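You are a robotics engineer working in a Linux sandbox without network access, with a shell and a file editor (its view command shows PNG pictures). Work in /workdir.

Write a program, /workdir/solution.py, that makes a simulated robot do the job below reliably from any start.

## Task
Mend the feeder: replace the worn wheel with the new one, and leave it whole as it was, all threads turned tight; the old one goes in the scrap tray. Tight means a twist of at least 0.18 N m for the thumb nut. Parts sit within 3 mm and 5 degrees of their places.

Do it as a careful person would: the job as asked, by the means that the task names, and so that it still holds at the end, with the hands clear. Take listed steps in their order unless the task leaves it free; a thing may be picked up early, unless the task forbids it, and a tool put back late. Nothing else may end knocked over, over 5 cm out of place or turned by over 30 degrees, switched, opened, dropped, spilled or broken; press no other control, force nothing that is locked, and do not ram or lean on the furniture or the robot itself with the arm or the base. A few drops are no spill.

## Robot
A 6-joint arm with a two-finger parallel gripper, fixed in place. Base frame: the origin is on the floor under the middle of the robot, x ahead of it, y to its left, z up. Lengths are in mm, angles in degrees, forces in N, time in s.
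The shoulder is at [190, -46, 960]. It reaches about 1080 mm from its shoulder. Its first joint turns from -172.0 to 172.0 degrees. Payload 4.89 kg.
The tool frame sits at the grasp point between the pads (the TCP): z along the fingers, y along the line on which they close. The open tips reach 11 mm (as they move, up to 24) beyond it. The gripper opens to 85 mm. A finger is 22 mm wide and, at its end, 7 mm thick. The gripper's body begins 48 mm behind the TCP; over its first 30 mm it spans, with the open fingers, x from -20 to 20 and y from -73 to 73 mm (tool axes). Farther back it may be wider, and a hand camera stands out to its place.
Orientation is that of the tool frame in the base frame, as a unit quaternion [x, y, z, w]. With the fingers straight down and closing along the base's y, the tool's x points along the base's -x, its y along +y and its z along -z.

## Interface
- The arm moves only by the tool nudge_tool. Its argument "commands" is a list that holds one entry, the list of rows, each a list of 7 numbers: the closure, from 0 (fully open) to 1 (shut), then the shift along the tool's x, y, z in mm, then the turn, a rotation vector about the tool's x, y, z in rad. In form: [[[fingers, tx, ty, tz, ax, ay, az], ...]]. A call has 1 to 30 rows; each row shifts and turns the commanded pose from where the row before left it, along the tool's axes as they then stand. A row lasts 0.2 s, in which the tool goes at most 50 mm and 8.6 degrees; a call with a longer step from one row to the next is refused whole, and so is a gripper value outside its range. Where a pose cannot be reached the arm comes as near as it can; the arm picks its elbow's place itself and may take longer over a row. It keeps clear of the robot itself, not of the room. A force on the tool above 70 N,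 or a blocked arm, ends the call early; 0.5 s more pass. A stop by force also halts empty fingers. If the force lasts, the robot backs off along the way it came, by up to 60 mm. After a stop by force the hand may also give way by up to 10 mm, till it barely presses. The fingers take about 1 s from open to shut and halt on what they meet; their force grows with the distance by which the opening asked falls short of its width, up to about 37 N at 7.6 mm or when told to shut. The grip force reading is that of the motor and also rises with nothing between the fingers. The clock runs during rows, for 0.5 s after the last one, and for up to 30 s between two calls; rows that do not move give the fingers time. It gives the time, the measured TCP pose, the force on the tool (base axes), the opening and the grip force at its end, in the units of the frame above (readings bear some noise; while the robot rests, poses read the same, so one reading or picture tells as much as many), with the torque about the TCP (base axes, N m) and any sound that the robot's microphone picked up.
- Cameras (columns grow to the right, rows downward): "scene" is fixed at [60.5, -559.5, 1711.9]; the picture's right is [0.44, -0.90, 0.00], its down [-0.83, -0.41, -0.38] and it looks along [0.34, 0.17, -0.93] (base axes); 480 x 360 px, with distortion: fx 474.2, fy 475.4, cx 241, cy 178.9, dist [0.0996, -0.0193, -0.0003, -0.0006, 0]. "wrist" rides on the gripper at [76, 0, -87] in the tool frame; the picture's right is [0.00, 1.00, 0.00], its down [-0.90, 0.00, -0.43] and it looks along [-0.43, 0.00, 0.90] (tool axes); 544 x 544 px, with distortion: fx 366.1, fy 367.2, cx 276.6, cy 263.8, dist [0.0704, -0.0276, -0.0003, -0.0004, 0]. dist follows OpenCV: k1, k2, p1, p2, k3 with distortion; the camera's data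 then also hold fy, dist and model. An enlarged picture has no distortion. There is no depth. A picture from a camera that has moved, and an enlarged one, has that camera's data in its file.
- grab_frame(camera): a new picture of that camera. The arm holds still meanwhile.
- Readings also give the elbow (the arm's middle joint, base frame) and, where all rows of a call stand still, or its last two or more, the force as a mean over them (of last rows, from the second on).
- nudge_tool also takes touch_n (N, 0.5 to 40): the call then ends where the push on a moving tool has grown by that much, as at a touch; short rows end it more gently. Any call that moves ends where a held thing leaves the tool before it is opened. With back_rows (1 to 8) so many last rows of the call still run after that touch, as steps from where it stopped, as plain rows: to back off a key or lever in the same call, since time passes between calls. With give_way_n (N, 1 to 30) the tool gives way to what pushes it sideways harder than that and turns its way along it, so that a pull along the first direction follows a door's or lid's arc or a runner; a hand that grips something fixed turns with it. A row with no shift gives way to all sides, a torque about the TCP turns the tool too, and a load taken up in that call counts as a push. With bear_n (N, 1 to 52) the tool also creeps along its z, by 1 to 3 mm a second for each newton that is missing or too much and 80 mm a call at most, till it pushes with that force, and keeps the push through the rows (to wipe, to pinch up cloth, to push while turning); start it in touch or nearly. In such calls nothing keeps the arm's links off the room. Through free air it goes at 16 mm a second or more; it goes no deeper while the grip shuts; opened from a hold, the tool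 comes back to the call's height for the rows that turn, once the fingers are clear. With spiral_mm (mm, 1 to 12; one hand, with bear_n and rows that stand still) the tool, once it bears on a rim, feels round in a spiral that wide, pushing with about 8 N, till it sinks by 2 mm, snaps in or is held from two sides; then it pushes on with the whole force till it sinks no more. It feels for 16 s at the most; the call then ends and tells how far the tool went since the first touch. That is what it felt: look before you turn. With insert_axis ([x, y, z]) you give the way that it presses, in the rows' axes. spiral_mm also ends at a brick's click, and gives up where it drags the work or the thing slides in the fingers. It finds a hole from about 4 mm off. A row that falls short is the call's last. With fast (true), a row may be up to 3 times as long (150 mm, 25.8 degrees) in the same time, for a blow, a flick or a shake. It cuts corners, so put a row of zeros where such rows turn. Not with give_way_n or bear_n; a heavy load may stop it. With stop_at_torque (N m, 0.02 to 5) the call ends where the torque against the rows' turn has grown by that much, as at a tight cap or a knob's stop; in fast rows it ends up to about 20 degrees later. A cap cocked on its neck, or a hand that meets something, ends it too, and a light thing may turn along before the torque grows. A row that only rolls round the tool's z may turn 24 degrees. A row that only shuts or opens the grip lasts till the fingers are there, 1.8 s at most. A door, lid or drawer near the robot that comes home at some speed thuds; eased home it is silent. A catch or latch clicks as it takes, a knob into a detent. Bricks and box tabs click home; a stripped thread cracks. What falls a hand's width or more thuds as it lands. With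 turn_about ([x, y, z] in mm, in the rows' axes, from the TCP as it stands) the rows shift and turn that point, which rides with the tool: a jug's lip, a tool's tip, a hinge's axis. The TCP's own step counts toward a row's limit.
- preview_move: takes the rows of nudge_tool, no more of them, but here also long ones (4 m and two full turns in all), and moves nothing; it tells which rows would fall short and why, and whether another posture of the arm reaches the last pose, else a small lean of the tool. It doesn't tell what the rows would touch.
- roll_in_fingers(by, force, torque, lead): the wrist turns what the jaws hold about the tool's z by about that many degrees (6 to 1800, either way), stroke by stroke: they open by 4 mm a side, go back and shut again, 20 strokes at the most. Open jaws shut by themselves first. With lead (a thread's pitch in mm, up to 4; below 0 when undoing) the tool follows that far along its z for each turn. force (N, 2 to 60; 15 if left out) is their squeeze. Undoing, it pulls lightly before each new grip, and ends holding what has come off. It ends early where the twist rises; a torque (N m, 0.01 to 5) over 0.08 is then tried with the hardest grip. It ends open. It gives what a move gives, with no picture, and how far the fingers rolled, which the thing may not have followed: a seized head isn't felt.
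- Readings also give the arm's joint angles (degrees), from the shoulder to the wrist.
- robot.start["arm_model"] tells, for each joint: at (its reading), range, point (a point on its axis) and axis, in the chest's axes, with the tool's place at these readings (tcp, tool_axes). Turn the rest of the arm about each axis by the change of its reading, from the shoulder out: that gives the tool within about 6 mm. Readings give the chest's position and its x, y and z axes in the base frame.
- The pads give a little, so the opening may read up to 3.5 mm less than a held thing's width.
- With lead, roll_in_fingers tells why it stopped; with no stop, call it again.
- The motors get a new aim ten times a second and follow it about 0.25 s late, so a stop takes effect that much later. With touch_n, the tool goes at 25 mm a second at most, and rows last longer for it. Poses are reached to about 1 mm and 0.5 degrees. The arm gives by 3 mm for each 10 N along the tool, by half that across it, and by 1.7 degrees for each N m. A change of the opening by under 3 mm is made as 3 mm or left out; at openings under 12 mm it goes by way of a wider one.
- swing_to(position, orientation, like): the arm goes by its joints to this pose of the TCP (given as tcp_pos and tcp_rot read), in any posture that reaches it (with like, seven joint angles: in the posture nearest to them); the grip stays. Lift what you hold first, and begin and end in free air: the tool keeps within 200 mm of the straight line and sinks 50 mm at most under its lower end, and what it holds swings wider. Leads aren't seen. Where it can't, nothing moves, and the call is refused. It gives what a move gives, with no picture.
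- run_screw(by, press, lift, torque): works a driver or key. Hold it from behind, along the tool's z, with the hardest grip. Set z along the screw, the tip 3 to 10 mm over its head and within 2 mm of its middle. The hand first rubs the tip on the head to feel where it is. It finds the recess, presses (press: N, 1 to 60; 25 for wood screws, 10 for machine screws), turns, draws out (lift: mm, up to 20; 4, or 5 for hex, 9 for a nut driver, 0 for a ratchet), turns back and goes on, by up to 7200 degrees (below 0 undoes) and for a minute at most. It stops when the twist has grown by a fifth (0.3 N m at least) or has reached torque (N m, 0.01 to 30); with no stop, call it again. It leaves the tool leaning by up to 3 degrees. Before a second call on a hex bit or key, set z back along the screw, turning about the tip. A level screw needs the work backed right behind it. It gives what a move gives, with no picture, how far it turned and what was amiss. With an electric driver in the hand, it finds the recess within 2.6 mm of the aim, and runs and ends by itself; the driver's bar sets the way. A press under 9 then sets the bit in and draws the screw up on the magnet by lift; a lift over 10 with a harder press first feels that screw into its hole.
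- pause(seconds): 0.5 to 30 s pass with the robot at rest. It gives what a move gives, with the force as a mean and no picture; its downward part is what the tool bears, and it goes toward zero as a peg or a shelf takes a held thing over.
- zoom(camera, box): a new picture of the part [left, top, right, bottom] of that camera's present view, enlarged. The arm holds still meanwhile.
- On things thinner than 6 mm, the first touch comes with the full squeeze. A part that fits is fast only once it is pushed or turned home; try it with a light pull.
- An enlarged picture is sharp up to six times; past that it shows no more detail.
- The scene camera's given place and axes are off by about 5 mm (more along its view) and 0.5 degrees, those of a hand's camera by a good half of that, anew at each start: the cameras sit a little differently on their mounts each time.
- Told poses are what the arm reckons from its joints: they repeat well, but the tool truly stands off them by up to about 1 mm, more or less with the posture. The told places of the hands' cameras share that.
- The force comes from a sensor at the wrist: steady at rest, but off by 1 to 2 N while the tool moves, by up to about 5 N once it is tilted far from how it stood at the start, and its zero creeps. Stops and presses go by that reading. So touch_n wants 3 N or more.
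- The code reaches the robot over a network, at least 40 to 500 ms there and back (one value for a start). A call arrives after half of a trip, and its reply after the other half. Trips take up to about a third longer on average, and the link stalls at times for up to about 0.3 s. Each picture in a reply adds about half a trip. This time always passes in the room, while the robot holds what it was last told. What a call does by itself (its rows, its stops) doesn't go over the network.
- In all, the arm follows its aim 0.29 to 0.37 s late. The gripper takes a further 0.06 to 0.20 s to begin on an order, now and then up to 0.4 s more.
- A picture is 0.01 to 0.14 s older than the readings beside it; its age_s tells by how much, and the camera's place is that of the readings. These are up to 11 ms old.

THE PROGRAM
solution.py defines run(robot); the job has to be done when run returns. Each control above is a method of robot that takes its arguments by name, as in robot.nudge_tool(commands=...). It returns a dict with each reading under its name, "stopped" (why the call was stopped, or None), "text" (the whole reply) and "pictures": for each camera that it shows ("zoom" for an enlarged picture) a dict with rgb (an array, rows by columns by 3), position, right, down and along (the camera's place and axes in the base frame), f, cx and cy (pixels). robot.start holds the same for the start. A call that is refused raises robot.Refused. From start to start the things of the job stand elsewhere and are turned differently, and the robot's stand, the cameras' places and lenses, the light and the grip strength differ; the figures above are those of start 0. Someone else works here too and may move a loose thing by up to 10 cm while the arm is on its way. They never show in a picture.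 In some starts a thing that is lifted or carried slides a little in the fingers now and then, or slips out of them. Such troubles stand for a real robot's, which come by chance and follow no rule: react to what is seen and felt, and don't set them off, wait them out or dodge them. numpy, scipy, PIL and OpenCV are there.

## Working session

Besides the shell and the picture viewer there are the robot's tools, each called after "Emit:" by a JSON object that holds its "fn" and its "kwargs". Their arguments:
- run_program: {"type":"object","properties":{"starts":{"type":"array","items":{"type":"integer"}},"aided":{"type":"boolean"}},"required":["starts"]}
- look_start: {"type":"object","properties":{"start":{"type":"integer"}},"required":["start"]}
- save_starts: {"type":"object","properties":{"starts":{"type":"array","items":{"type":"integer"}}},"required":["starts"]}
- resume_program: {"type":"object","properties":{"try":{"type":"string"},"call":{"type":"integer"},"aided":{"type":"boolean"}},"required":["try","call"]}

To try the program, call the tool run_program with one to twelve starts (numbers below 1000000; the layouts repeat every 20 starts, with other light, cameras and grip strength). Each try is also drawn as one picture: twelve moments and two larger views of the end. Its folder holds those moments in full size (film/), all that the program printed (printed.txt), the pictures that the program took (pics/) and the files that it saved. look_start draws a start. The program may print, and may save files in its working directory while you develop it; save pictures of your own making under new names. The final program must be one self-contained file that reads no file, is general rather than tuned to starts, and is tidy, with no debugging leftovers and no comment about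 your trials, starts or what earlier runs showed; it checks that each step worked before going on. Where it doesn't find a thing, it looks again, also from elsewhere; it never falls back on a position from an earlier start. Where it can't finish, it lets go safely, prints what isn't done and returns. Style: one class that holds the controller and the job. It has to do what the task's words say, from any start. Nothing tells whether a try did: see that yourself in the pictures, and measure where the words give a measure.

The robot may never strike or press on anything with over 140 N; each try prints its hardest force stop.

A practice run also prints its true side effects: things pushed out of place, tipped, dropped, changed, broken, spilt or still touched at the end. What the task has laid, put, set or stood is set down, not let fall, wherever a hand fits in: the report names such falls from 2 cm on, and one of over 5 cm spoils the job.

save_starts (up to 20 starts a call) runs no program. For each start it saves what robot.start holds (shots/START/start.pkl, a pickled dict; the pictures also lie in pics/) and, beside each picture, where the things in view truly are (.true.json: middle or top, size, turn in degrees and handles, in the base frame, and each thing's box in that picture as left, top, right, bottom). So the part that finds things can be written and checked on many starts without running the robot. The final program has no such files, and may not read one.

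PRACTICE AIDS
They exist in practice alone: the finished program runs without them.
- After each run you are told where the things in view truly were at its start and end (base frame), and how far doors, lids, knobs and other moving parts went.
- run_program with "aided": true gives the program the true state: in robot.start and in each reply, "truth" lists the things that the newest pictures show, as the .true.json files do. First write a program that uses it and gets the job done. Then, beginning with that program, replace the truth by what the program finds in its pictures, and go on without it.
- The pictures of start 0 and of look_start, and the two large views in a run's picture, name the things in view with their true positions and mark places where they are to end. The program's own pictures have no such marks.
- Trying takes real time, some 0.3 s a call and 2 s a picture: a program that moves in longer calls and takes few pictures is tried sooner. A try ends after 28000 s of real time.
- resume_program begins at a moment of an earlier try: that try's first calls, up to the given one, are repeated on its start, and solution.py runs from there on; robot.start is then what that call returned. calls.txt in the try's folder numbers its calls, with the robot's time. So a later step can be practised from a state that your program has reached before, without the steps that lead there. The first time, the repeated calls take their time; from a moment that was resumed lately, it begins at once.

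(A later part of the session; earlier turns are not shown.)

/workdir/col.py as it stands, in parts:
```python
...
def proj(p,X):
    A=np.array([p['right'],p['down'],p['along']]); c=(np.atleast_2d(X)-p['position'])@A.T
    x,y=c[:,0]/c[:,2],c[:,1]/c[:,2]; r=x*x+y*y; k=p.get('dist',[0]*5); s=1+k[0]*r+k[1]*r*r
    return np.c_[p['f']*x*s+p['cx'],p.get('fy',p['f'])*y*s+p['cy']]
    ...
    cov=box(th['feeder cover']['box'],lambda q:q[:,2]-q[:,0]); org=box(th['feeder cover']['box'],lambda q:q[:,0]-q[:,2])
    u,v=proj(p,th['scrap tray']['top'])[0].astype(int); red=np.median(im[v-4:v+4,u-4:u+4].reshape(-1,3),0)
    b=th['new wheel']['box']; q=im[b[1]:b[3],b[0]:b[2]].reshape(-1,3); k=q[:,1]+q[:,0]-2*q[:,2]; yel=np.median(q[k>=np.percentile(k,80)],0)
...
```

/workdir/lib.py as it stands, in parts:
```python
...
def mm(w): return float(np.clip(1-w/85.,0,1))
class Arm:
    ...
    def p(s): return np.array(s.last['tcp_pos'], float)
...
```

View /workdir/pics/m1.png

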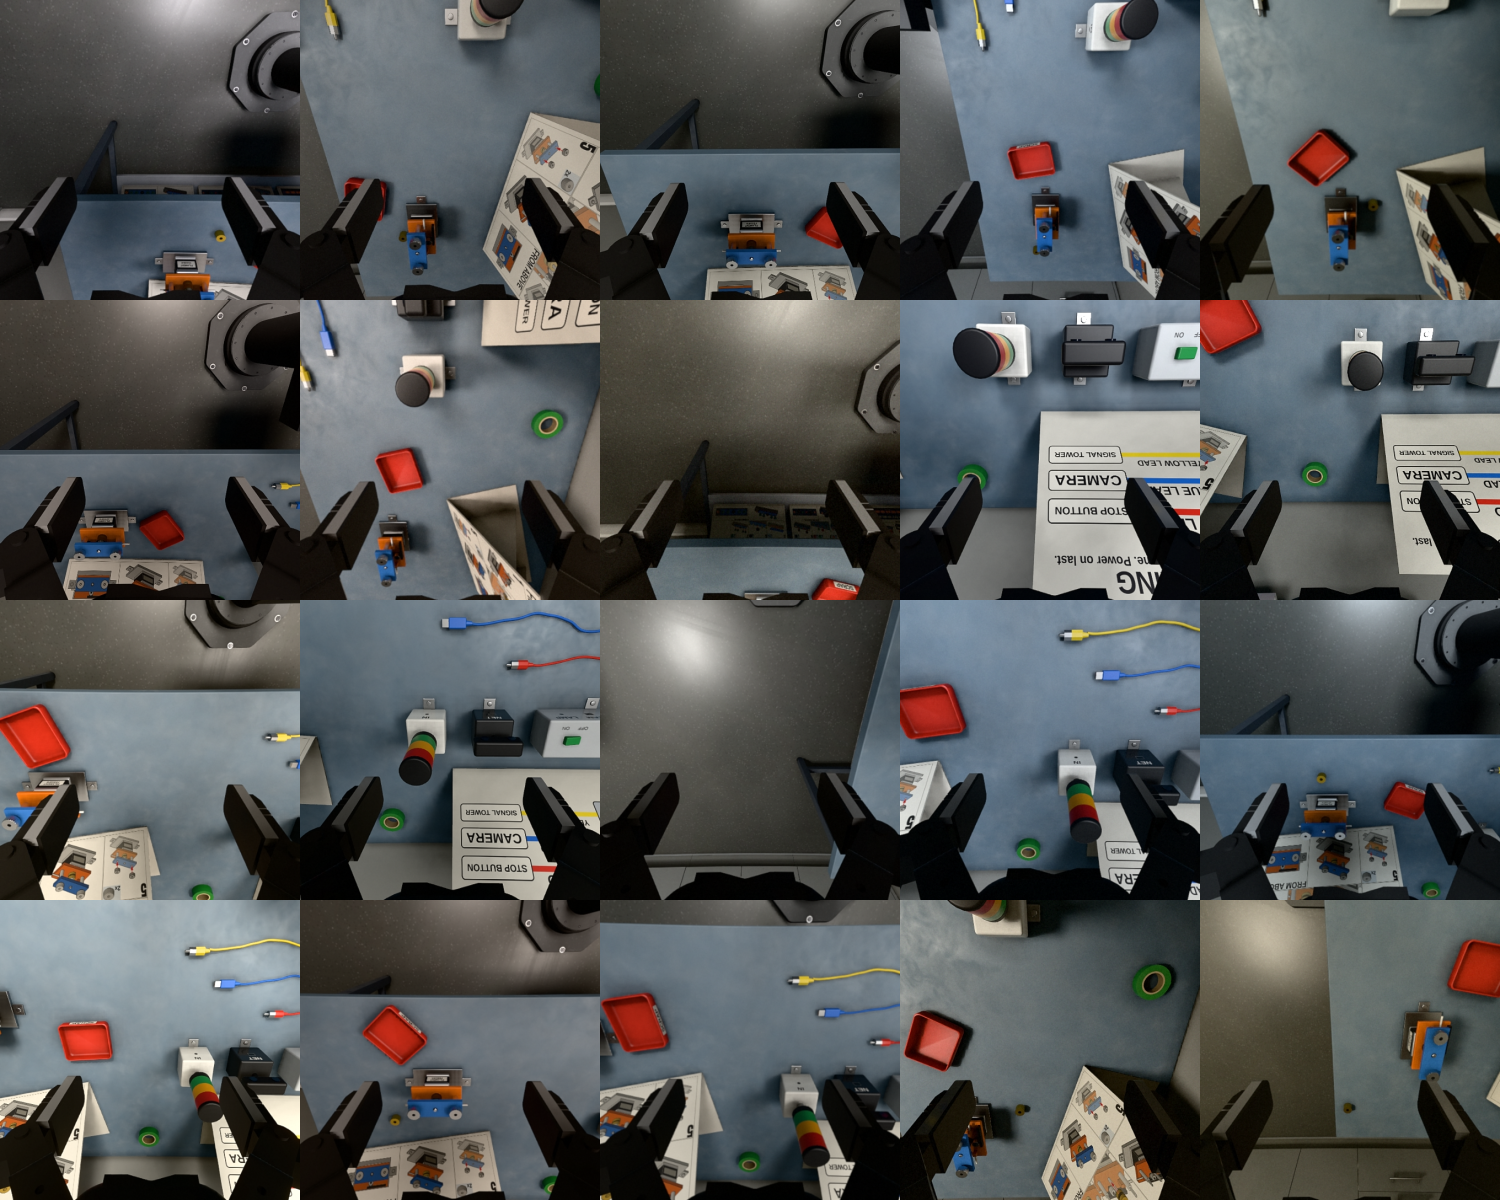

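```bash
cd /workdir; sed -i "s/th\['scrap tray'\]\['top'\]/th['scrap tray'].get('top',th['scrap tray'].get('centre'))/" col.py; python3 col.py
```

```text
0 tab [68 79 95] [-0.14  0.18] cov [ 41  95 161] [-0.79  0.51] org [ 0.69 -1.83] red [ 1.12 -0.15] yel [ 0.19 -1.43]
1 tab [123 124 134] [-0.01  0.08] cov [ 68 124 193] [-0.58  0.43] org [ 0.76 -1.66] red [ 1.21 -0.28] yel [ 0.29 -1.13]
2 tab [66 74 79] [-0.1   0.06] cov [ 20  64 108] [-1.04  0.5 ] org [ 0.77 -1.91] red [ 1.44 -0.42] yel [ 0.24 -1.29]
3 tab [ 89 102 116] [-0.13  0.12] cov [ 39  94 163] [-0.82  0.53] org [ 0.73 -1.74] red [ 1.24 -0.14] yel [ 0.21 -1.39]
4 tab [ 98 109 115] [-0.1   0.05] cov [ 49 104 165] [-0.71  0.45] org [ 0.7  -2.23] red [ 1.43 -0.71] yel [ 0.24 -1.15]
5 tab [72 74 83] [-0.03  0.1 ] cov [ 28  76 131] [-0.92  0.52] org [ 0.68 -1.67] red [ 1.57 -0.69] yel [ 0.21 -1.21]
6 tab [105 114 122] [-0.08  0.06] cov [ 51 101 161] [-0.65  0.45] org [ 0.73 -2.07] red [ 1.44 -0.48] yel [ 0.23 -1.02]
7 tab [106 113 117] [-0.06  0.03] cov [ 56 108 170] [-0.62  0.44] org [ 0.73 -1.83] red [ 1.26 -0.35] yel [ 0.2  -1.01]
8 tab [ 84  92 108] [-0.09  0.15] cov [ 38  94 165] [-0.85  0.54] org [ 0.68 -1.66] red [ 1.5  -0.41] yel [ 0.16 -1.3 ]
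9 tab [77 86 94] [-0.11  0.09] cov [ 39  88 144] [-0.76  0.48] org [ 0.78 -2.  ] red [ 1.29 -0.26] yel [ 0.25 -1.32]
10 tab [106 113 115] [-0.06  0.02] cov [ 66 118 177] [-0.56  0.39] org [ 0.69 -1.24] red [ 1.21 -0.36] yel [ 0.2  -1.32]
11 tab [77 83 88] [-0.07  0.06] cov [ 34  88 144] [-0.88  0.48] org [ 0.72 -1.89] red [ 1.44 -0.46] yel [ 0.22 -1.44]
12 tab [106 119 132] [-0.11  0.1 ] cov [ 62 116 187] [-0.6   0.46] org [ 0.7  -1.57] red [ 1.4  -0.38] yel [ 0.21 -1.09]
13 tab [101 118 133] [-0.15  0.12] cov [ 58 125 207] [-0.73  0.49] org [ 0.66 -1.37] red [ 1.21 -0.16] yel [ 0.18 -1.15]
14 tab [61 77 84] [-0.22  0.08] cov [ 5 37 70] [-1.46  0.6 ] org [ 0.72 -1.92] red [ 1.68 -0.74] yel [ 0.15 -1.34]
15 tab [120 126 128] [-0.05  0.02] cov [ 60 108 165] [-0.56  0.41] org [ 0.73 -1.46] red [ 1.38 -0.44] yel [ 0.21 -1.95]
16 tab [94 87 88] [0.07 0.01] cov [ 37  76 121] [-0.67  0.45] org [ 0.71 -0.98] red [ 1.32 -0.39] yel [ 0.3  -1.41]
17 tab [ 88  93 100] [-0.05  0.07] cov [ 41  92 148] [-0.76  0.46] org [ 0.73 -1.81] red [ 1.55 -0.62] yel [ 0.16 -2.04]
18 tab [108 118 118] [-0.08  0.  ] cov [ 53 107 164] [-0.67  0.41] org [ 0.59 -0.82] red [ 1.23 -0.52] yel [ 0.19 -1.13]
19 tab [ 92 100  99] [-0.08 -0.01] cov [ 46  97 148] [-0.7   0.41] org [ 0.72 -1.97] red [-0.94  0.44] yel [ 0.23 -1.61]
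```

```bash
mkdir -p /workdir/src; cd /workdir/src; cat > 00_head.py <<'E'
"""Replace the worn drive wheel of the filament feeder and put the feeder together again.

Lengths are in mm, angles in degrees, forces in N and torques in N m. Places are in the robot's
base frame unless a comment says otherwise.
"""
from types import SimpleNamespace as Record

import cv2
import numpy as np
from scipy import ndimage
from scipy.optimize import least_squares
from scipy.spatial.transform import Rotation

UP = np.array([0.0, 0.0, 1.0])

# The feeder. Heights count from the bench top, whose own height is measured by touch.
USUAL_BENCH_HEIGHT = 740.0
STUD_OFFSET = 42.0
STUD_TOP = 111.0
SHAFT_TOP = 102.0
THREAD_PITCH = 1.0
THREAD_LENGTH = 6.0
TIGHT = 0.18

# Each part: the width that the fingers take, its height, the bore's width, and the height of its
# underside in the feeder.
NUT = Record(name="thumb nut", width=26.0, height=15.0, bore=7.0, seat=99.0)
COVER = Record(name="cover", width=40.0, height=8.0, length=112.0, bore=9.0, stud_bore=7.5, seat=91.0)
BUSH = Record(name="spacer bush", width=18.0, height=13.0, bore=9.0, seat=77.0)
WORN_WHEEL = Record(name="worn wheel", width=24.0, height=16.0, bore=9.0, seat=61.0)
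NEW_WHEEL = Record(name="new wheel", width=24.0, height=16.0, bore=9.0, seat=61.0)
TRAY = Record(name="scrap tray", length=110.0, width=90.0, height=25.0, floor=4.0)

# The hand.
FULL_OPENING = 85.0
TIP_REACH = 24.0
WRIST_RANGE = 165.0
SURVEY_HEIGHT = 340.0
CARRY_HEIGHT = 165.0


class FeederRepair:
    """The controller of the arm and the job. A step that may be tried again raises
    InterruptedError; one that cannot be finished raises RuntimeError."""

    def __init__(self, robot):
        self.robot = robot
        self.now = robot.start
        self.aim = self.hand_turn()
        self.closure = 0.0
        self.mount_error = np.zeros(6)
        self.bench = USUAL_BENCH_HEIGHT
        self.feeder = None
        self.held = None
        self.last_seen = {}
        self.map = None

E
cat > 10_motion.py <<'E'
    # ------------------------------------------------------------------ the arm's geometry

    @staticmethod
    def heading(yaw):
        return np.array([np.cos(np.radians(yaw)), np.sin(np.radians(yaw)), 0.0])

    @staticmethod
    def spin(yaw):
        return Rotation.from_euler("z", yaw, degrees=True).as_matrix()

    @classmethod
    def attitude(cls, yaw, lean=0.0):
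        """The tool's axes with the fingers down and the camera looking along yaw. A lean swings
        the finger tips away from the camera's side."""
        tipped = Rotation.from_euler("y", 180.0 - lean, degrees=True).as_matrix()
        return cls.spin(yaw) @ tipped

    def hand_place(self):
        return np.array(self.now["tcp_pos"], float)

    def hand_turn(self):
        return Rotation.from_quat(self.now["tcp_rot"]).as_matrix()

    def hand_angles(self):
        """The commanded yaw, counted on through full turns as the wrist is wound, and lean."""
        joints = self.now["joint angles"]
        wound = joints[0] - joints[6]
        yaw = np.degrees(np.arctan2(-self.aim[0, 1], self.aim[1, 1]))
        lean = np.degrees(np.arctan2(self.aim[:, 2] @ self.heading(yaw), -self.aim[2, 2]))
        return wound + (yaw - wound + 180.0) % 360.0 - 180.0, lean

    def bearing(self, place):
        """The direction of a place from the arm's first joint."""
        pivot = self.robot.start["arm_model"]["point"][0]
        return np.degrees(np.arctan2(place[1] - pivot[1], place[0] - pivot[0]))

    def forward(self, joints):
        """The joints' points and axes, and the tool's place and axes, at these joint angles."""
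        model = self.robot.start["arm_model"]
        turn = np.array(self.robot.start["chest axes"], float).T
        shift = np.array(self.robot.start["chest position"], float)
        changes = np.radians(joints - np.array(model["at"]))
        steps = Rotation.from_rotvec(np.array(model["axis"]) * changes[:, None]).as_matrix()
        points, axes = [], []
        for point, axis, step in zip(np.array(model["point"]), np.array(model["axis"]), steps):
            points.append(shift + turn @ point)
            axes.append(turn @ axis)
            turn = turn @ step
            shift = points[-1] - turn @ point
        return np.array(points), np.array(axes), shift + turn @ model["tcp"], turn @ np.array(model["tool_axes"]).T

    def posture(self, place, yaw, lean=0.0):
        """The joint angles for a tool pose, or None where the arm does not reach it with ease."""
        wanted = self.attitude(yaw, lean)
        base = self.bearing(place) - 12.0
        joints = np.array([base, 25.0, 0.0, 85.0, 110.0, 90.0, base - yaw])
        for _ in range(25):
            points, axes, tcp, turn = self.forward(joints)
            miss = np.r_[place - tcp, 300.0 * Rotation.from_matrix(wanted @ turn.T).as_rotvec()]
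            if np.linalg.norm(miss) < 1.0:
                limits = np.array(self.robot.start["arm_model"]["range"])
                inside = np.all((joints >= limits[:, 0]) & (joints <= limits[:, 1]))
                easy = 22.0 < joints[3] < 145.0 and 20.0 < joints[5] < 160.0 and abs(joints[6]) < WRIST_RANGE
                return joints if inside and easy else None
            slopes = np.c_[np.cross(axes, tcp - points), 300.0 * axes].T
            change = np.degrees(slopes.T @ np.linalg.solve(slopes @ slopes.T + 100.0 * np.eye(6), miss))
            joints = joints + change * min(1.0, 25.0 / np.abs(change).max())
        return None

    def unwound(self, place, yaw):
        """The same yaw, by full turns as near as can be to the middle of the wrist's range."""
        middle = self.bearing(place) - 12.0
        return middle + (yaw - middle + 180.0) % 360.0 - 180.0

    # ------------------------------------------------------------------ moving

    def send(self, rows, **options):
        """Runs rows and keeps track of the commanded axes. Tells whether all rows ran."""
        rows = [[self.closure] + [float(value) for value in row] for row in rows]
        self.now = self.robot.nudge_tool(commands=[rows], **options)
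        stopped = self.now["stopped"]
        if stopped or "bear_n" in options:
            self.aim = self.hand_turn()
        else:
            for row in rows:
                self.aim = self.aim @ Rotation.from_rotvec(row[4:]).as_matrix()
            drift = Rotation.from_matrix(self.aim.T @ self.hand_turn()).as_rotvec()
            self.aim = self.aim @ Rotation.from_rotvec(0.25 * drift).as_matrix()
        if self.held and (self.now["opening"] < self.held.width - 6.0 or "left the tool" in str(stopped)):
            part, self.held = self.held, None
            self.last_seen[part.name] = self.hand_place()
            raise InterruptedError(f"the {part.name} slipped out of the fingers")
        if stopped and not options:
            raise InterruptedError(f"the arm was stopped: {stopped}")
        return not stopped

    def follow(self, poses, **options):
        """Goes through poses, one row each. Tells whether it got to the last."""
        place, turn, rows = self.hand_place(), self.aim, []
        for next_place, next_turn in poses:
            shift = np.round(turn.T @ (next_place - place), 1)
            twist = np.round(Rotation.from_matrix(turn.T @ next_turn).as_rotvec(), 3)
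            place, turn = place + turn @ shift, turn @ Rotation.from_rotvec(twist).as_matrix()
            rows.append(np.r_[shift, twist])
        return all(self.send(rows[first:first + 30], **options) for first in range(0, len(rows), 30))

    def move(self, place, yaw=None, lean=None, step=35.0, **options):
        """Goes straight to a pose, by rows of at most step mm."""
        start, angles = self.hand_place(), np.array(self.hand_angles())
        change = np.array([0.0 if yaw is None else yaw - angles[0], 0.0 if lean is None else lean - angles[1]])
        count = int(np.ceil(max(np.linalg.norm(place - start) / step, np.linalg.norm(change) / 7.5, 1.0)))
        shares = np.arange(1, count + 1) / count
        return self.follow([(start + s * (place - start), self.attitude(*(angles + s * change))) for s in shares],
                           **options)

    def move_to_height(self, height, step=25.0, **options):
        return self.move(np.r_[self.hand_place()[:2], height], step=step, **options)

    def travel(self, place, yaw, lean=0.0):
        """Rises clear of the feeder, crosses over and comes down to a pose."""
        here = self.hand_place()
        lowest = self.bench + CARRY_HEIGHT
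        if here[2] < lowest - 3.0:
            self.move_to_height(lowest)
        self.move(np.r_[place[:2], max(place[2], lowest)], yaw, lean, step=25.0 if self.held else 40.0)
        if place[2] < lowest - 3.0:
            self.move(place, yaw, lean, step=25.0)

    def centre_on(self, target, offset=np.zeros(3)):
        """Trims the pose until a point that rides with the tool stands over the target."""
        for _ in range(4):
            miss = (target - self.hand_place() - self.hand_turn() @ offset) * [1.0, 1.0, 0.0]
            if np.linalg.norm(miss) < 0.3:
                return
            self.move(self.hand_place() + miss)

    def open_to(self, width):
        self.held = None
        self.closure = float(np.clip(1.0 - width / FULL_OPENING, 0.0, 1.0))
        self.send([np.zeros(6)])

    def rest(self, rows=3):
        """Stands still for a moment and gives the mean force on the tool."""
        self.send([np.zeros(6)] * rows)
        return np.array(self.now.get("mean force", self.now["force"]))

E
cat > 20_vision.py <<'E'
    # ------------------------------------------------------------------ pictures

    def as_view(self, reply, name):
        picture = reply["pictures"][name]
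        left, _, right = np.linalg.svd(np.array([picture["right"], picture["down"], picture["along"]], float).T)
        return Record(rgb=np.asarray(picture["rgb"], np.float32), place=np.array(picture["position"], float),
                      axes=left @ right, focal=np.array([picture["f"], picture.get("fy", picture["f"])]),
                      middle=np.array([picture["cx"], picture["cy"]]),
                      dist=np.array(picture.get("dist", np.zeros(5)), float), on_hand=name != "scene",
                      tcp=np.array(reply["tcp_pos"], float), opening=reply["opening"],
                      tool=Rotation.from_quat(reply["tcp_rot"]).as_matrix())

    def look(self, camera="wrist"):
        self.now = self.robot.grab_frame(camera=camera)
        return self.as_view(self.now, camera)

    def look_closely(self, offset, radius):
        """An enlarged picture of the surroundings of a point given in the tool frame."""
        view = self.as_view(self.robot.start, "wrist")
        point = view.tcp + view.tool @ offset
        half = radius * view.focal[0] / np.linalg.norm(point - view.place)
        middle = np.clip(self.project(view, point), half, np.array(view.rgb.shape[1::-1]) - half)
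        self.now = self.robot.zoom(camera="wrist", box=[int(edge) for edge in np.r_[middle - half, middle + half]])
        return self.as_view(self.now, "zoom")

    def camera(self, view):
        """Where a view's camera truly is, and its axes."""
        if not view.on_hand:
            return view.place, view.axes
        skew = Rotation.from_rotvec(view.tool @ self.mount_error[3:]).as_matrix()
        return view.place + view.tool @ self.mount_error[:3], skew @ view.axes

    @staticmethod
    def distort(view, rays):
        k1, k2, p1, p2, k3 = view.dist
        x, y = rays[..., 0], rays[..., 1]
        r2 = np.minimum(x * x + y * y, 1.5)
        radial = 1.0 + r2 * (k1 + r2 * (k2 + r2 * k3))
        return np.stack([x * radial + 2 * p1 * x * y + p2 * (r2 + 2 * x * x),
                         y * radial + 2 * p2 * x * y + p1 * (r2 + 2 * y * y)], -1)

    def project(self, view, points):
        place, axes = self.camera(view)
        local = (points - place) @ axes
        rays = np.clip(local[..., :2] / np.maximum(local[..., 2:], 1e-3), -5.0, 5.0)
        return self.distort(view, rays) * view.focal + view.middle

    def meet(self, view, pixels, origin, normal=UP):
        """The points where the rays through pixels meet a plane."""
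        place, axes = self.camera(view)
        seen = (pixels - view.middle) / view.focal
        rays = seen
        for _ in range(6):
            rays = rays + seen - self.distort(view, rays)
        rays = np.concatenate([rays, np.ones_like(rays[..., :1])], -1) @ axes.T
        return place + rays * (((origin - place) @ normal) / (rays @ normal))[..., None]

    @staticmethod
    def sample(image, pixels):
        pixels = pixels.astype(np.float32)
        return cv2.remap(image, pixels[..., 0], pixels[..., 1], cv2.INTER_LINEAR, borderMode=cv2.BORDER_REPLICATE)

    def unhidden(self, view):
        """The pixels of a view that the hand does not cover, without the picture's border."""
        clear = np.zeros(view.rgb.shape[:2], np.uint8)
        clear[2:-2, 2:-2] = 1
        if view.on_hand:
            inner, tip = view.opening / 2.0 - 2.0, self.tip_reach(view.opening) + 3.0
            hulls = [[(x, side * y, z) for x in (-14.0, 14.0) for y, z in corners]
                     for side in (-1.0, 1.0)
                     for corners in ([(inner, tip), (inner + 16, tip), (inner + 30, tip - 42), (inner, tip - 42)],
                                     [(inner, tip - 34), (inner + 30, tip - 30), (80, -38), (80, -70), (12, -70)])]
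            hulls.append([(x, y, z) for x in (-22.0, 22.0) for y in (-45.0, 45.0) for z in (-42.0, -70.0)])
            for hull in hulls:
                outline = self.project(view, view.tcp + np.array(hull) @ view.tool.T)
                cv2.fillConvexPoly(clear, cv2.convexHull(outline.astype(np.int32)), 0)
        return clear

    @staticmethod
    def tip_reach(opening):
        """How far the finger tips reach beyond the TCP."""
        return np.interp(opening, [0.0, 20.0, 40.0, 60.0, 85.0], [TIP_REACH, 23.8, 22.3, 19.0, 11.0])

    def plan_view(self, view, middle, half, cell):
        """A view redrawn from straight above on the level plane through middle."""
        steps = np.arange(-round(half / cell), round(half / cell) + 1) * cell
        points = middle + np.stack([*np.meshgrid(steps, steps), np.zeros((len(steps), len(steps)))], -1)
        pixels = self.project(view, points)
        seen = self.sample(self.unhidden(view), pixels) > 0
        return Record(rgb=self.sample(view.rgb, pixels), seen=seen, points=points, cell=cell)

    @staticmethod
    def tints(rgb):
        """The logarithms of red and of blue over green, which shade leaves much as they are."""
        light = np.log(rgb + 4.0)
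        return light[..., 0] - light[..., 1], light[..., 2] - light[..., 1]

    def colour_mask(self, rgb, colour):
        red, blue = self.tints(cv2.GaussianBlur(rgb, (0, 0), 0.7))
        if colour == "blue":
            return (blue - red > max(0.7, np.median(blue - red) + 0.35)) & (rgb[..., 2] > 30)
        if colour == "orange":
            return (red > 0.4) & (red < 1.1) & (blue < -0.7) & (rgb[..., 0] > 50)
        return (red > 0.7) & (red + blue > 0.3) & (rgb[..., 0] > 35)

    # ------------------------------------------------------------------ outlines

    @staticmethod
    def outline(part):
        """Points along the edges of a part's top face and their outward normals, in its plane."""
        def circle(along, width, outward):
            angles = np.linspace(0.0, 2.0 * np.pi, int(width * 4), endpoint=False)
            normals = np.c_[np.cos(angles), np.sin(angles)]
            return np.c_[normals * width / 2.0 + [along, 0.0], normals * outward]

        if part is not COVER:
            return np.vstack([circle(0.0, part.width, 1.0), circle(0.0, part.bore, -1.0)])
        edges = [circle(0.0, part.bore, -1.0)]
        for side in (-1.0, 1.0):
            edges.append(circle(side * STUD_OFFSET, part.stud_bore, -1.0))
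            edges.append([(x, side * part.width / 2, 0.0, side) for x in np.linspace(-53.0, 53.0, 54)])
            edges.append([(side * part.length / 2, y, side, 0.0) for y in np.linspace(-17.0, 17.0, 24)])
        return np.vstack(edges)

    def match(self, plan, outline):
        """For each cell of a plan view, how well the edges around it run along an outline (-1 to 1)."""
        light = cv2.GaussianBlur(np.sqrt(plan.rgb + 4.0), (0, 0), 0.9)
        dy, dx = np.gradient(light, axis=(0, 1))
        strength = (dx * dx + dy * dy).sum(2) + 0.01
        fields = [plan.seen * field.sum(2) / strength for field in (dx * dx - dy * dy, 2.0 * dx * dy)]
        reach = int(np.abs(outline[:, :2]).max() / plan.cell) + 2
        columns, rows = (np.round(outline[:, :2] / plan.cell).astype(int) + reach).T
        score = 0.0
        for field, weight in zip(fields, (outline[:, 2] ** 2 - outline[:, 3] ** 2, 2 * outline[:, 2] * outline[:, 3])):
            kernel = np.zeros((2 * reach + 1, 2 * reach + 1), np.float32)
            np.add.at(kernel, (rows, columns), weight / len(outline))
            score = score + cv2.filter2D(field.astype(np.float32), -1, kernel, borderType=cv2.BORDER_CONSTANT)
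        return score

    def edge_pixels(self, view, outline, centre, turn, reach):
        """The pixel of the sharpest colour step within reach of each point of an outline, and
        whether there is a clear step at all."""
        steps = np.linspace(-1.6 * reach, 1.6 * reach, 49)
        pixel_size = np.linalg.norm(centre - view.place) / view.focal[0]

        def pixels_at(shifts):
            flat = outline[:, None, :2] + shifts[..., None] * outline[:, None, 2:]
            return self.project(view, centre + flat @ turn[:, :2].T)

        pixels = pixels_at(steps[None, :])
        blur = max(0.6 * pixel_size, 0.08) / (steps[1] - steps[0])
        profile = self.sample(cv2.GaussianBlur(view.rgb, (0, 0), 0.7), pixels)
        slope = np.linalg.norm(ndimage.gaussian_filter1d(profile, blur, 1, order=1, mode="nearest"), axis=2) * blur
        best = np.argmax(slope * (np.abs(steps) <= reach) * (1.0 - 0.4 * (steps / reach) ** 2), 1)
        each = np.arange(len(outline))
        for _ in range(3):
            best = np.clip(best - 1 + np.argmax([slope[each, best + k] for k in (-1, 0, 1)], 0), 2, len(steps) - 3)
        before, peak, after = (slope[each, best + k] for k in (-1, 0, 1))
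        fraction = 0.5 * (after - before) / np.maximum(2.0 * peak - before - after, 1e-6)
        found = pixels_at((steps[best] + np.clip(fraction, -0.5, 0.5) * (steps[1] - steps[0]))[:, None])[:, 0]
        inside = np.all((found > 2) & (found < np.array(view.rgb.shape[1::-1]) - 3), 1)
        return found, inside & (peak > 0.8) & (peak >= np.maximum(before, after))

    def edge_misses(self, view, pixels, outline, centre, turn):
        """How far the edges found at pixels lie outside an outline."""
        flat = (self.meet(view, pixels, centre, turn[:, 2]) - centre) @ turn[:, :2]
        return ((flat - outline[:, :2]) * outline[:, 2:]).sum(1)

    def fit_outline(self, view, outline, pose, slack, reaches=(1.5, 0.8, 0.6)):
        """Fits an outline to a view. pose gives the face's centre and axes for a set of changes,
        which are expected to be about as large as slack."""
        changes, slack = np.zeros(len(slack)), np.array(slack)
        pixel_size = np.linalg.norm(pose(changes)[0] - view.place) / view.focal[0]
        blur = max(0.3 * pixel_size, 0.06)
        for reach in reaches:
            pixels, clear = self.edge_pixels(view, outline, *pose(changes), max(reach, 1.5 * pixel_size))

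            def misses(trial):
                return self.edge_misses(view, pixels[clear], outline[clear], *pose(trial))

            changes = least_squares(lambda trial: np.r_[misses(trial) / blur, trial / slack], changes,
                                    loss="cauchy", x_scale=slack, max_nfev=25).x
        clear[clear] = np.abs(misses(changes)) < 2.5 * blur
        centre, turn = pose(changes)
        return Record(centre=centre, turn=turn, changes=changes, share=clear.mean(), pixels=pixels[clear],
                      outline=outline[clear], view=view)

    def find_ring(self, view, part, near, radius):
        """The best fit of a ring's level top face within radius of a point."""
        outline = self.outline(part)
        cell = max(0.4, 0.8 * np.linalg.norm(near - view.place) / view.focal[0])
        plan = self.plan_view(view, near, radius + part.width, cell)
        score = self.match(plan, outline) * (np.linalg.norm(plan.points - near, axis=2) <= radius)
        start = plan.points[np.unravel_index(np.argmax(score), score.shape)]
        return self.fit_face(view, part, start)

    def fit_face(self, view, part, start, yaw=0.0, depth_slack=4.0):
        """Fits a part's level top face; its height follows from its size in the picture."""
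        ray = start - self.camera(view)[0]

        def pose(changes):
            centre = start + np.r_[changes[:2], 0.0] + changes[2] * ray / ray[2]
            return centre, self.spin(yaw + (changes[3] if part is COVER else 0.0))

        return self.fit_outline(view, self.outline(part), pose, [3.0, 3.0, depth_slack, 3.0])

E
cat > 30_feeder.py <<'E'
    # ------------------------------------------------------------------ finding the feeder

    def blue_plates(self, view, height):
        """Blue patches of about the cover's size, taken to lie at a height: centre, yaw and size."""
        mask = self.colour_mask(view.rgb, "blue") & (self.unhidden(view) > 0)
        patches, count = ndimage.label(mask)
        plates = []
        for index, box in enumerate(ndimage.find_objects(patches), 1):
            pixels = np.argwhere(patches[box] == index)[:, ::-1] + [box[1].start, box[0].start]
            if len(pixels) < 25:
                continue
            flat = self.meet(view, pixels.astype(float), height * UP)[:, :2]
            middle, size, yaw = cv2.minAreaRect(flat.astype(np.float32))
            if 50.0 < max(size) < 190.0 and 15.0 < min(size) < 100.0:
                plates.append(Record(centre=np.r_[middle, height], yaw=yaw + (90.0 if size[1] > size[0] else 0.0),
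                                     length=max(size), width=min(size), pixels=pixels))
        return plates

    def feeder_guesses(self, view):
        """Places in a view that look like the feeder, the likeliest first. Its drawings on the
        leaflet look much the same, but they are smaller and have bright paper all round."""
        orange = self.colour_mask(view.rgb, "orange")
        guesses = []
        for plate in self.blue_plates(view, self.bench + COVER.seat + COVER.height):
            middle = plate.pixels.mean(0)
            size = COVER.length * view.focal[0] / np.linalg.norm(plate.centre - view.place)
            rows, columns = np.indices(orange.shape)
            distance = np.hypot(columns - middle[0], rows - middle[1]) / size
            if orange[distance < 0.7].mean() > 0.01 and np.linalg.norm(plate.centre[:2]) < 1200.0:
                around = view.rgb[(distance > 0.8) & (distance < 1.3)].mean(1)
                paper = np.percentile(around, 35) / np.percentile(view.rgb.mean(2), 97)
                guesses.append((paper + abs(np.log(plate.length / COVER.length)), plate))
        return [plate for _, plate in sorted(guesses, key=lambda guess: guess[0])]

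    def overlook(self, point, height=SURVEY_HEIGHT):
        """A picture of a point's surroundings, from above it or from as near as the arm gets."""
        yaw = self.unwound(point, self.bearing(point))
        for back in range(0, 700, 25):
            place = np.r_[point[:2], self.bench + height] - back * self.heading(yaw)
            lean = min(np.degrees(np.arctan2(0.6 * back, height + 90.0)), 30.0)
            if self.posture(place, yaw, lean) is not None:
                self.travel(place, yaw, lean)
                return self.look()
        raise InterruptedError("the arm cannot look there")

    def stud(self, side, height=0.0):
        """A point on the axis of the stud on one side (-1 or 1), or of the shaft (0)."""
        return np.r_[self.feeder.centre[:2], self.bench + height] + side * STUD_OFFSET * self.heading(self.feeder.yaw)

    def find_nuts(self, view, centre, yaw, radius):
        """The top faces of both nuts on a feeder near a place, or None."""
        cell = max(0.4, 0.8 * np.linalg.norm(centre - view.place) / view.focal[0])
        plan = self.plan_view(view, centre, radius + 75.0, cell)
        score = self.match(plan, self.outline(NUT))
        near = np.linalg.norm(plan.points - centre, axis=2) <= radius
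        best = (-1.0,)
        for turn in np.arange(-12.0, 12.1, 1.0):
            for scale in (0.96, 0.98, 1.0, 1.02, 1.04):
                arm = scale * STUD_OFFSET * self.heading(yaw + turn)
                cells = np.round(arm[1::-1] / cell).astype(int)
                both = np.minimum(np.roll(score, cells, (0, 1)), np.roll(score, -cells, (0, 1))) * near
                if both.max() > best[0]:
                    best = (both.max(), plan.points[np.unravel_index(np.argmax(both), both.shape)], arm)
        fits = [self.fit_face(view, NUT, best[1] + side * best[2]) for side in (-1.0, 1.0)]
        return fits if best[0] > 0.25 and min(fit.share for fit in fits) > 0.5 else None

    def try_feeder(self, guess):
        """Looks whether a guess is the feeder; if so, notes where it stands."""
        view = self.overlook(guess.centre)
        top = self.bench + NUT.seat + NUT.height
        for plate in self.feeder_guesses(view):
            if abs(plate.length - COVER.length) < 18.0:
                fits = self.find_nuts(view, np.r_[plate.centre[:2], top], plate.yaw, 25.0)
                if fits:
                    across = fits[1].centre - fits[0].centre
                    self.feeder = Record(centre=np.r_[(fits[0].centre + fits[1].centre)[:2] / 2.0, top],
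                                         yaw=np.degrees(np.arctan2(across[1], across[0])))
                    if (self.feeder.yaw - self.bearing(plate.centre)) % 360.0 > 180.0:
                        self.feeder.yaw += 180.0
                    self.feeder.facing = self.unwound(plate.centre, self.feeder.yaw - 90.0)
                    return True
        return False

    def locate_feeder(self):
        self.move_to_height(max(self.hand_place()[2], self.bench + SURVEY_HEIGHT))
        for _ in range(2):
            if any(self.try_feeder(guess) for guess in self.feeder_guesses(self.look("scene"))[:3]):
                return
        start = self.bearing(self.hand_place())
        for bearing in sorted(range(-120, 121, 30), key=lambda angle: abs(angle - start)):
            view = self.overlook(680.0 * self.heading(bearing))
            if any(self.try_feeder(guess) for guess in self.feeder_guesses(view)[:2]):
                return
        raise RuntimeError("the feeder was not found")

    def measure_feeder(self):
        """Finds the studs and the hand camera's true seat from several views of the nuts. Such
        views leave the height open, so a finger tip feels for that."""
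        self.open_to(FULL_OPENING)
        sights = []
        for turn, above in ((0.0, 170.0), (0.0, 55.0), (-90.0, 60.0), (-140.0, 110.0), (90.0, 60.0), (140.0, 110.0)):
            place, yaw = self.feeder.centre + above * UP, self.feeder.facing + turn
            if self.posture(place, yaw) is not None:
                self.travel(place, yaw)
                self.rest(1)
                fits = self.find_nuts(self.look(), self.feeder.centre, self.feeder.yaw, 22.0)
                sights += [(turn, side, fit) for side, fit in zip((-1.0, 1.0), fits or [])]
        if len({turn for turn, _, _ in sights}) < 3:
            raise RuntimeError("the nuts were not seen from enough sides")
        self.adjust(sights, height_slack=30.0)
        self.open_to(0.0)
        self.travel(self.stud(1.0, NUT.seat + NUT.height + TIP_REACH + 16.0), self.feeder.facing)
        if self.move_to_height(self.hand_place()[2] - 32.0, step=1.5, touch_n=3.0):
            raise RuntimeError("the nut was not felt where it was seen")
        pressed = 0.3 * max(self.rest()[2], 0.0)
        self.feeder.centre[2] = self.hand_place()[2] - TIP_REACH
        self.adjust(sights, height_slack=0.01)
        self.move_to_height(self.bench + CARRY_HEIGHT)

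    def adjust(self, sights, height_slack):
        """Fits the feeder's pose and the camera's seat to all the edges that were seen of the nuts."""
        centre, yaw = self.feeder.centre.copy(), self.feeder.yaw
        slack = np.r_[[4.0] * 3, [0.007] * 3, 30.0, 30.0, height_slack, 10.0]

        def misses(changes):
            self.mount_error = changes[:6]
            arm = STUD_OFFSET * self.heading(yaw + changes[9])
            edges = [self.edge_misses(fit.view, fit.pixels, fit.outline, centre + changes[6:9] + side * arm, np.eye(3))
                     for _, side, fit in sights]
            return np.r_[np.concatenate(edges) / 1.5, changes / slack]

        changes = least_squares(misses, np.r_[self.mount_error, np.zeros(4)], x_scale=slack).x
        self.spread = 1.5 * np.sqrt(np.mean(misses(changes)[:-10] ** 2))
        if self.spread > 0.8:
            raise RuntimeError("the views of the feeder do not agree")
        self.feeder.centre, self.feeder.yaw = centre + changes[6:9], yaw + changes[9]
        self.feeder.facing += changes[9]
        self.bench = self.feeder.centre[2] - NUT.seat - NUT.height

E
cd ..; cat > t1.py <<'E'
import pickle, json, numpy as np, cv2, sys, time
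exec(''.join(open(f'src/{n}.py').read() for n in ('00_head','10_motion','20_vision','30_feeder')))
np.set_printoptions(suppress=True, precision=1, linewidth=200)
for i in range(20):
    d=pickle.load(open(f'shots/{i}/start.pkl','rb'))
    j=FeederRepair(Record(start=d))
    c=[t for t in json.load(open(f'shots/{i}/pics/000_scene.true.json'))['things'] if t['name']=='feeder cover'][0]['centre']
    g=j.feeder_guesses(j.as_view(d,'scene'))
    t=time.time(); q=j.posture(j.hand_place(),*j.hand_angles()); t=time.time()-t
    print(i,[(int(np.linalg.norm(p.centre[:2]-c[:2])),int(p.length)) for p in g], np.abs(q-d['joint angles']).max().round(1) if q is not None else None, round(t,3))
E
python3 t1.py
```

```text
0 [(7, 113)] 0.1 0.002
1 [(4, 111), (192, 51)] 0.1 0.001
2 [(4, 114), (191, 55), (245, 62)] 0.1 0.001
3 [(3, 109), (260, 63)] 0.1 0.002
4 [(5, 116), (255, 67), (234, 51)] 0.1 0.001
5 [(5, 109)] 0.1 0.001
6 [(23, 112)] 0.0 0.001
7 [(13, 106)] 0.1 0.001
8 [(4, 112), (271, 70)] 0.2 0.001
9 [(11, 114), (264, 87), (218, 67)] 0.1 0.001
10 [(6, 105)] 0.1 0.001
11 [(7, 110), (193, 62), (168, 50)] 0.1 0.001
12 [(1, 115), (262, 62), (206, 63)] 0.0 0.001
13 [(6, 112)] 0.1 0.001
14 [(16, 117), (132, 89), (189, 69)] 0.2 0.001
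15 [(5, 120)] 0.2 0.001
16 [(2, 105)] 0.3 0.001
17 [(15, 127), (130, 93), (194, 58)] 0.1 0.001
18 [(19, 103)] 0.1 0.001
19 [(9, 115), (287, 93), (235, 66)] 0.1 0.001
```

```bash
cd /workdir; sed -i '/pressed = 0.3/d' src/30_feeder.py; sed -i 's/^        self.feeder.centre\[2\] = self.hand_place()\[2\] - TIP_REACH/        self.rest()\n&/' src/30_feeder.py
cat > dev_tail.py <<'E'


import pickle, time, os, traceback
np.set_printoptions(suppress=True, precision=2, linewidth=200)
class Tap:
    """development only: logs calls and saves replies with pictures"""
    def __init__(s, robot):
        s.r=robot; s.start=robot.start; s.n=0; s.k=0; s.log=open('log.txt','w'); pickle.dump(robot.start,open('start.pkl','wb')); s.truth={}
    def __getattr__(s, name):
        def f(**kw):
            import sys
            fr=sys._getframe(1); names=[]
            while fr and len(names)<7:
                if fr.f_code.co_name not in ('send','follow','<genexpr>','move','run','<module>','attempt','<lambda>'): names.append(fr.f_code.co_name)
                if fr.f_code.co_name=='run': break
                fr=fr.f_back
            l=getattr(s.r,name)(**kw); s.n+=1
            tag='<'.join(names[:4])
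            if l.get('pictures'):
                l2=dict(l); l2['tag']=tag; l2['state']=s.state() if 'state' in s.__dict__ else None
                pickle.dump(l2,open(f'v{s.n:03d}.pkl','wb'))
                cv2.imwrite(f'v{s.n:03d}.png',list(l['pictures'].values())[0]['rgb'][...,::-1])
            extra={k:v for k,v in l.items() if k not in ('stopped','text','time_s','tcp_pos','tcp_rot','force','moment','opening','finger_force','joint angles','elbow','chest position','chest axes','truth','pictures','mean force') and not k.startswith(('joints allow','stopped'))}
            o={k:v for k,v in kw.items() if k not in('commands','camera','box')}
            s.log.write(f"{s.n} t{l['time_s']} {name[:5]} {tag} p{l['tcp_pos']} j7={l['joint angles'][6]} F{l['force']} Mz{l['moment'][2]} o{l['opening']}/{l['finger_force']:.0f} {o or ''} {(l['stopped'] or '')[:60]} {extra or ''}\n"); s.log.flush()
            if 'heard' in l: print('   [heard]', l['heard'], s.n, l['time_s'], tag)
            return l
        return f
E
cat > build.sh <<'E'
#!/bin/bash
# build.sh TAIL : development build;  build.sh : final build
cd /workdir
if [ -z "$1" ]; then cat src/*.py > solution.py; else cat src/*.py dev_tail.py "$1" > solution.py; fi
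python3 -c "import ast;ast.parse(open('solution.py').read())"
E
chmod +x build.sh
cat > d_survey.py <<'E'
def run(robot):
    tap=Tap(robot); j=FeederRepair(tap)
    tap.state=lambda: dict(mount=j.mount_error.copy(), bench=j.bench, feeder=None if j.feeder is None else dict(vars(j.feeder)))
    t=time.process_time()
    j.locate_feeder(); print('coarse', j.feeder)
    j.measure_feeder()
    print('RES', j.feeder.centre, round(j.feeder.yaw,2), 'bench',round(j.bench,2), 'mount', j.mount_error[:3], np.degrees(j.mount_error[3:]), 'spread', round(j.spread,3), 'cpu', round(time.process_time()-t,1))
    j.open_to(85)
    f=j.heading(j.feeder.facing); s=j.heading(j.feeder.yaw)
    for a,b in ((-40,170),(-110,0),(60,0),(-40,-170)):
        j.overlook(j.feeder.centre+a*f+b*s)
    j.look('scene')
E
./build.sh d_survey.py
```

```text
(no output)
```

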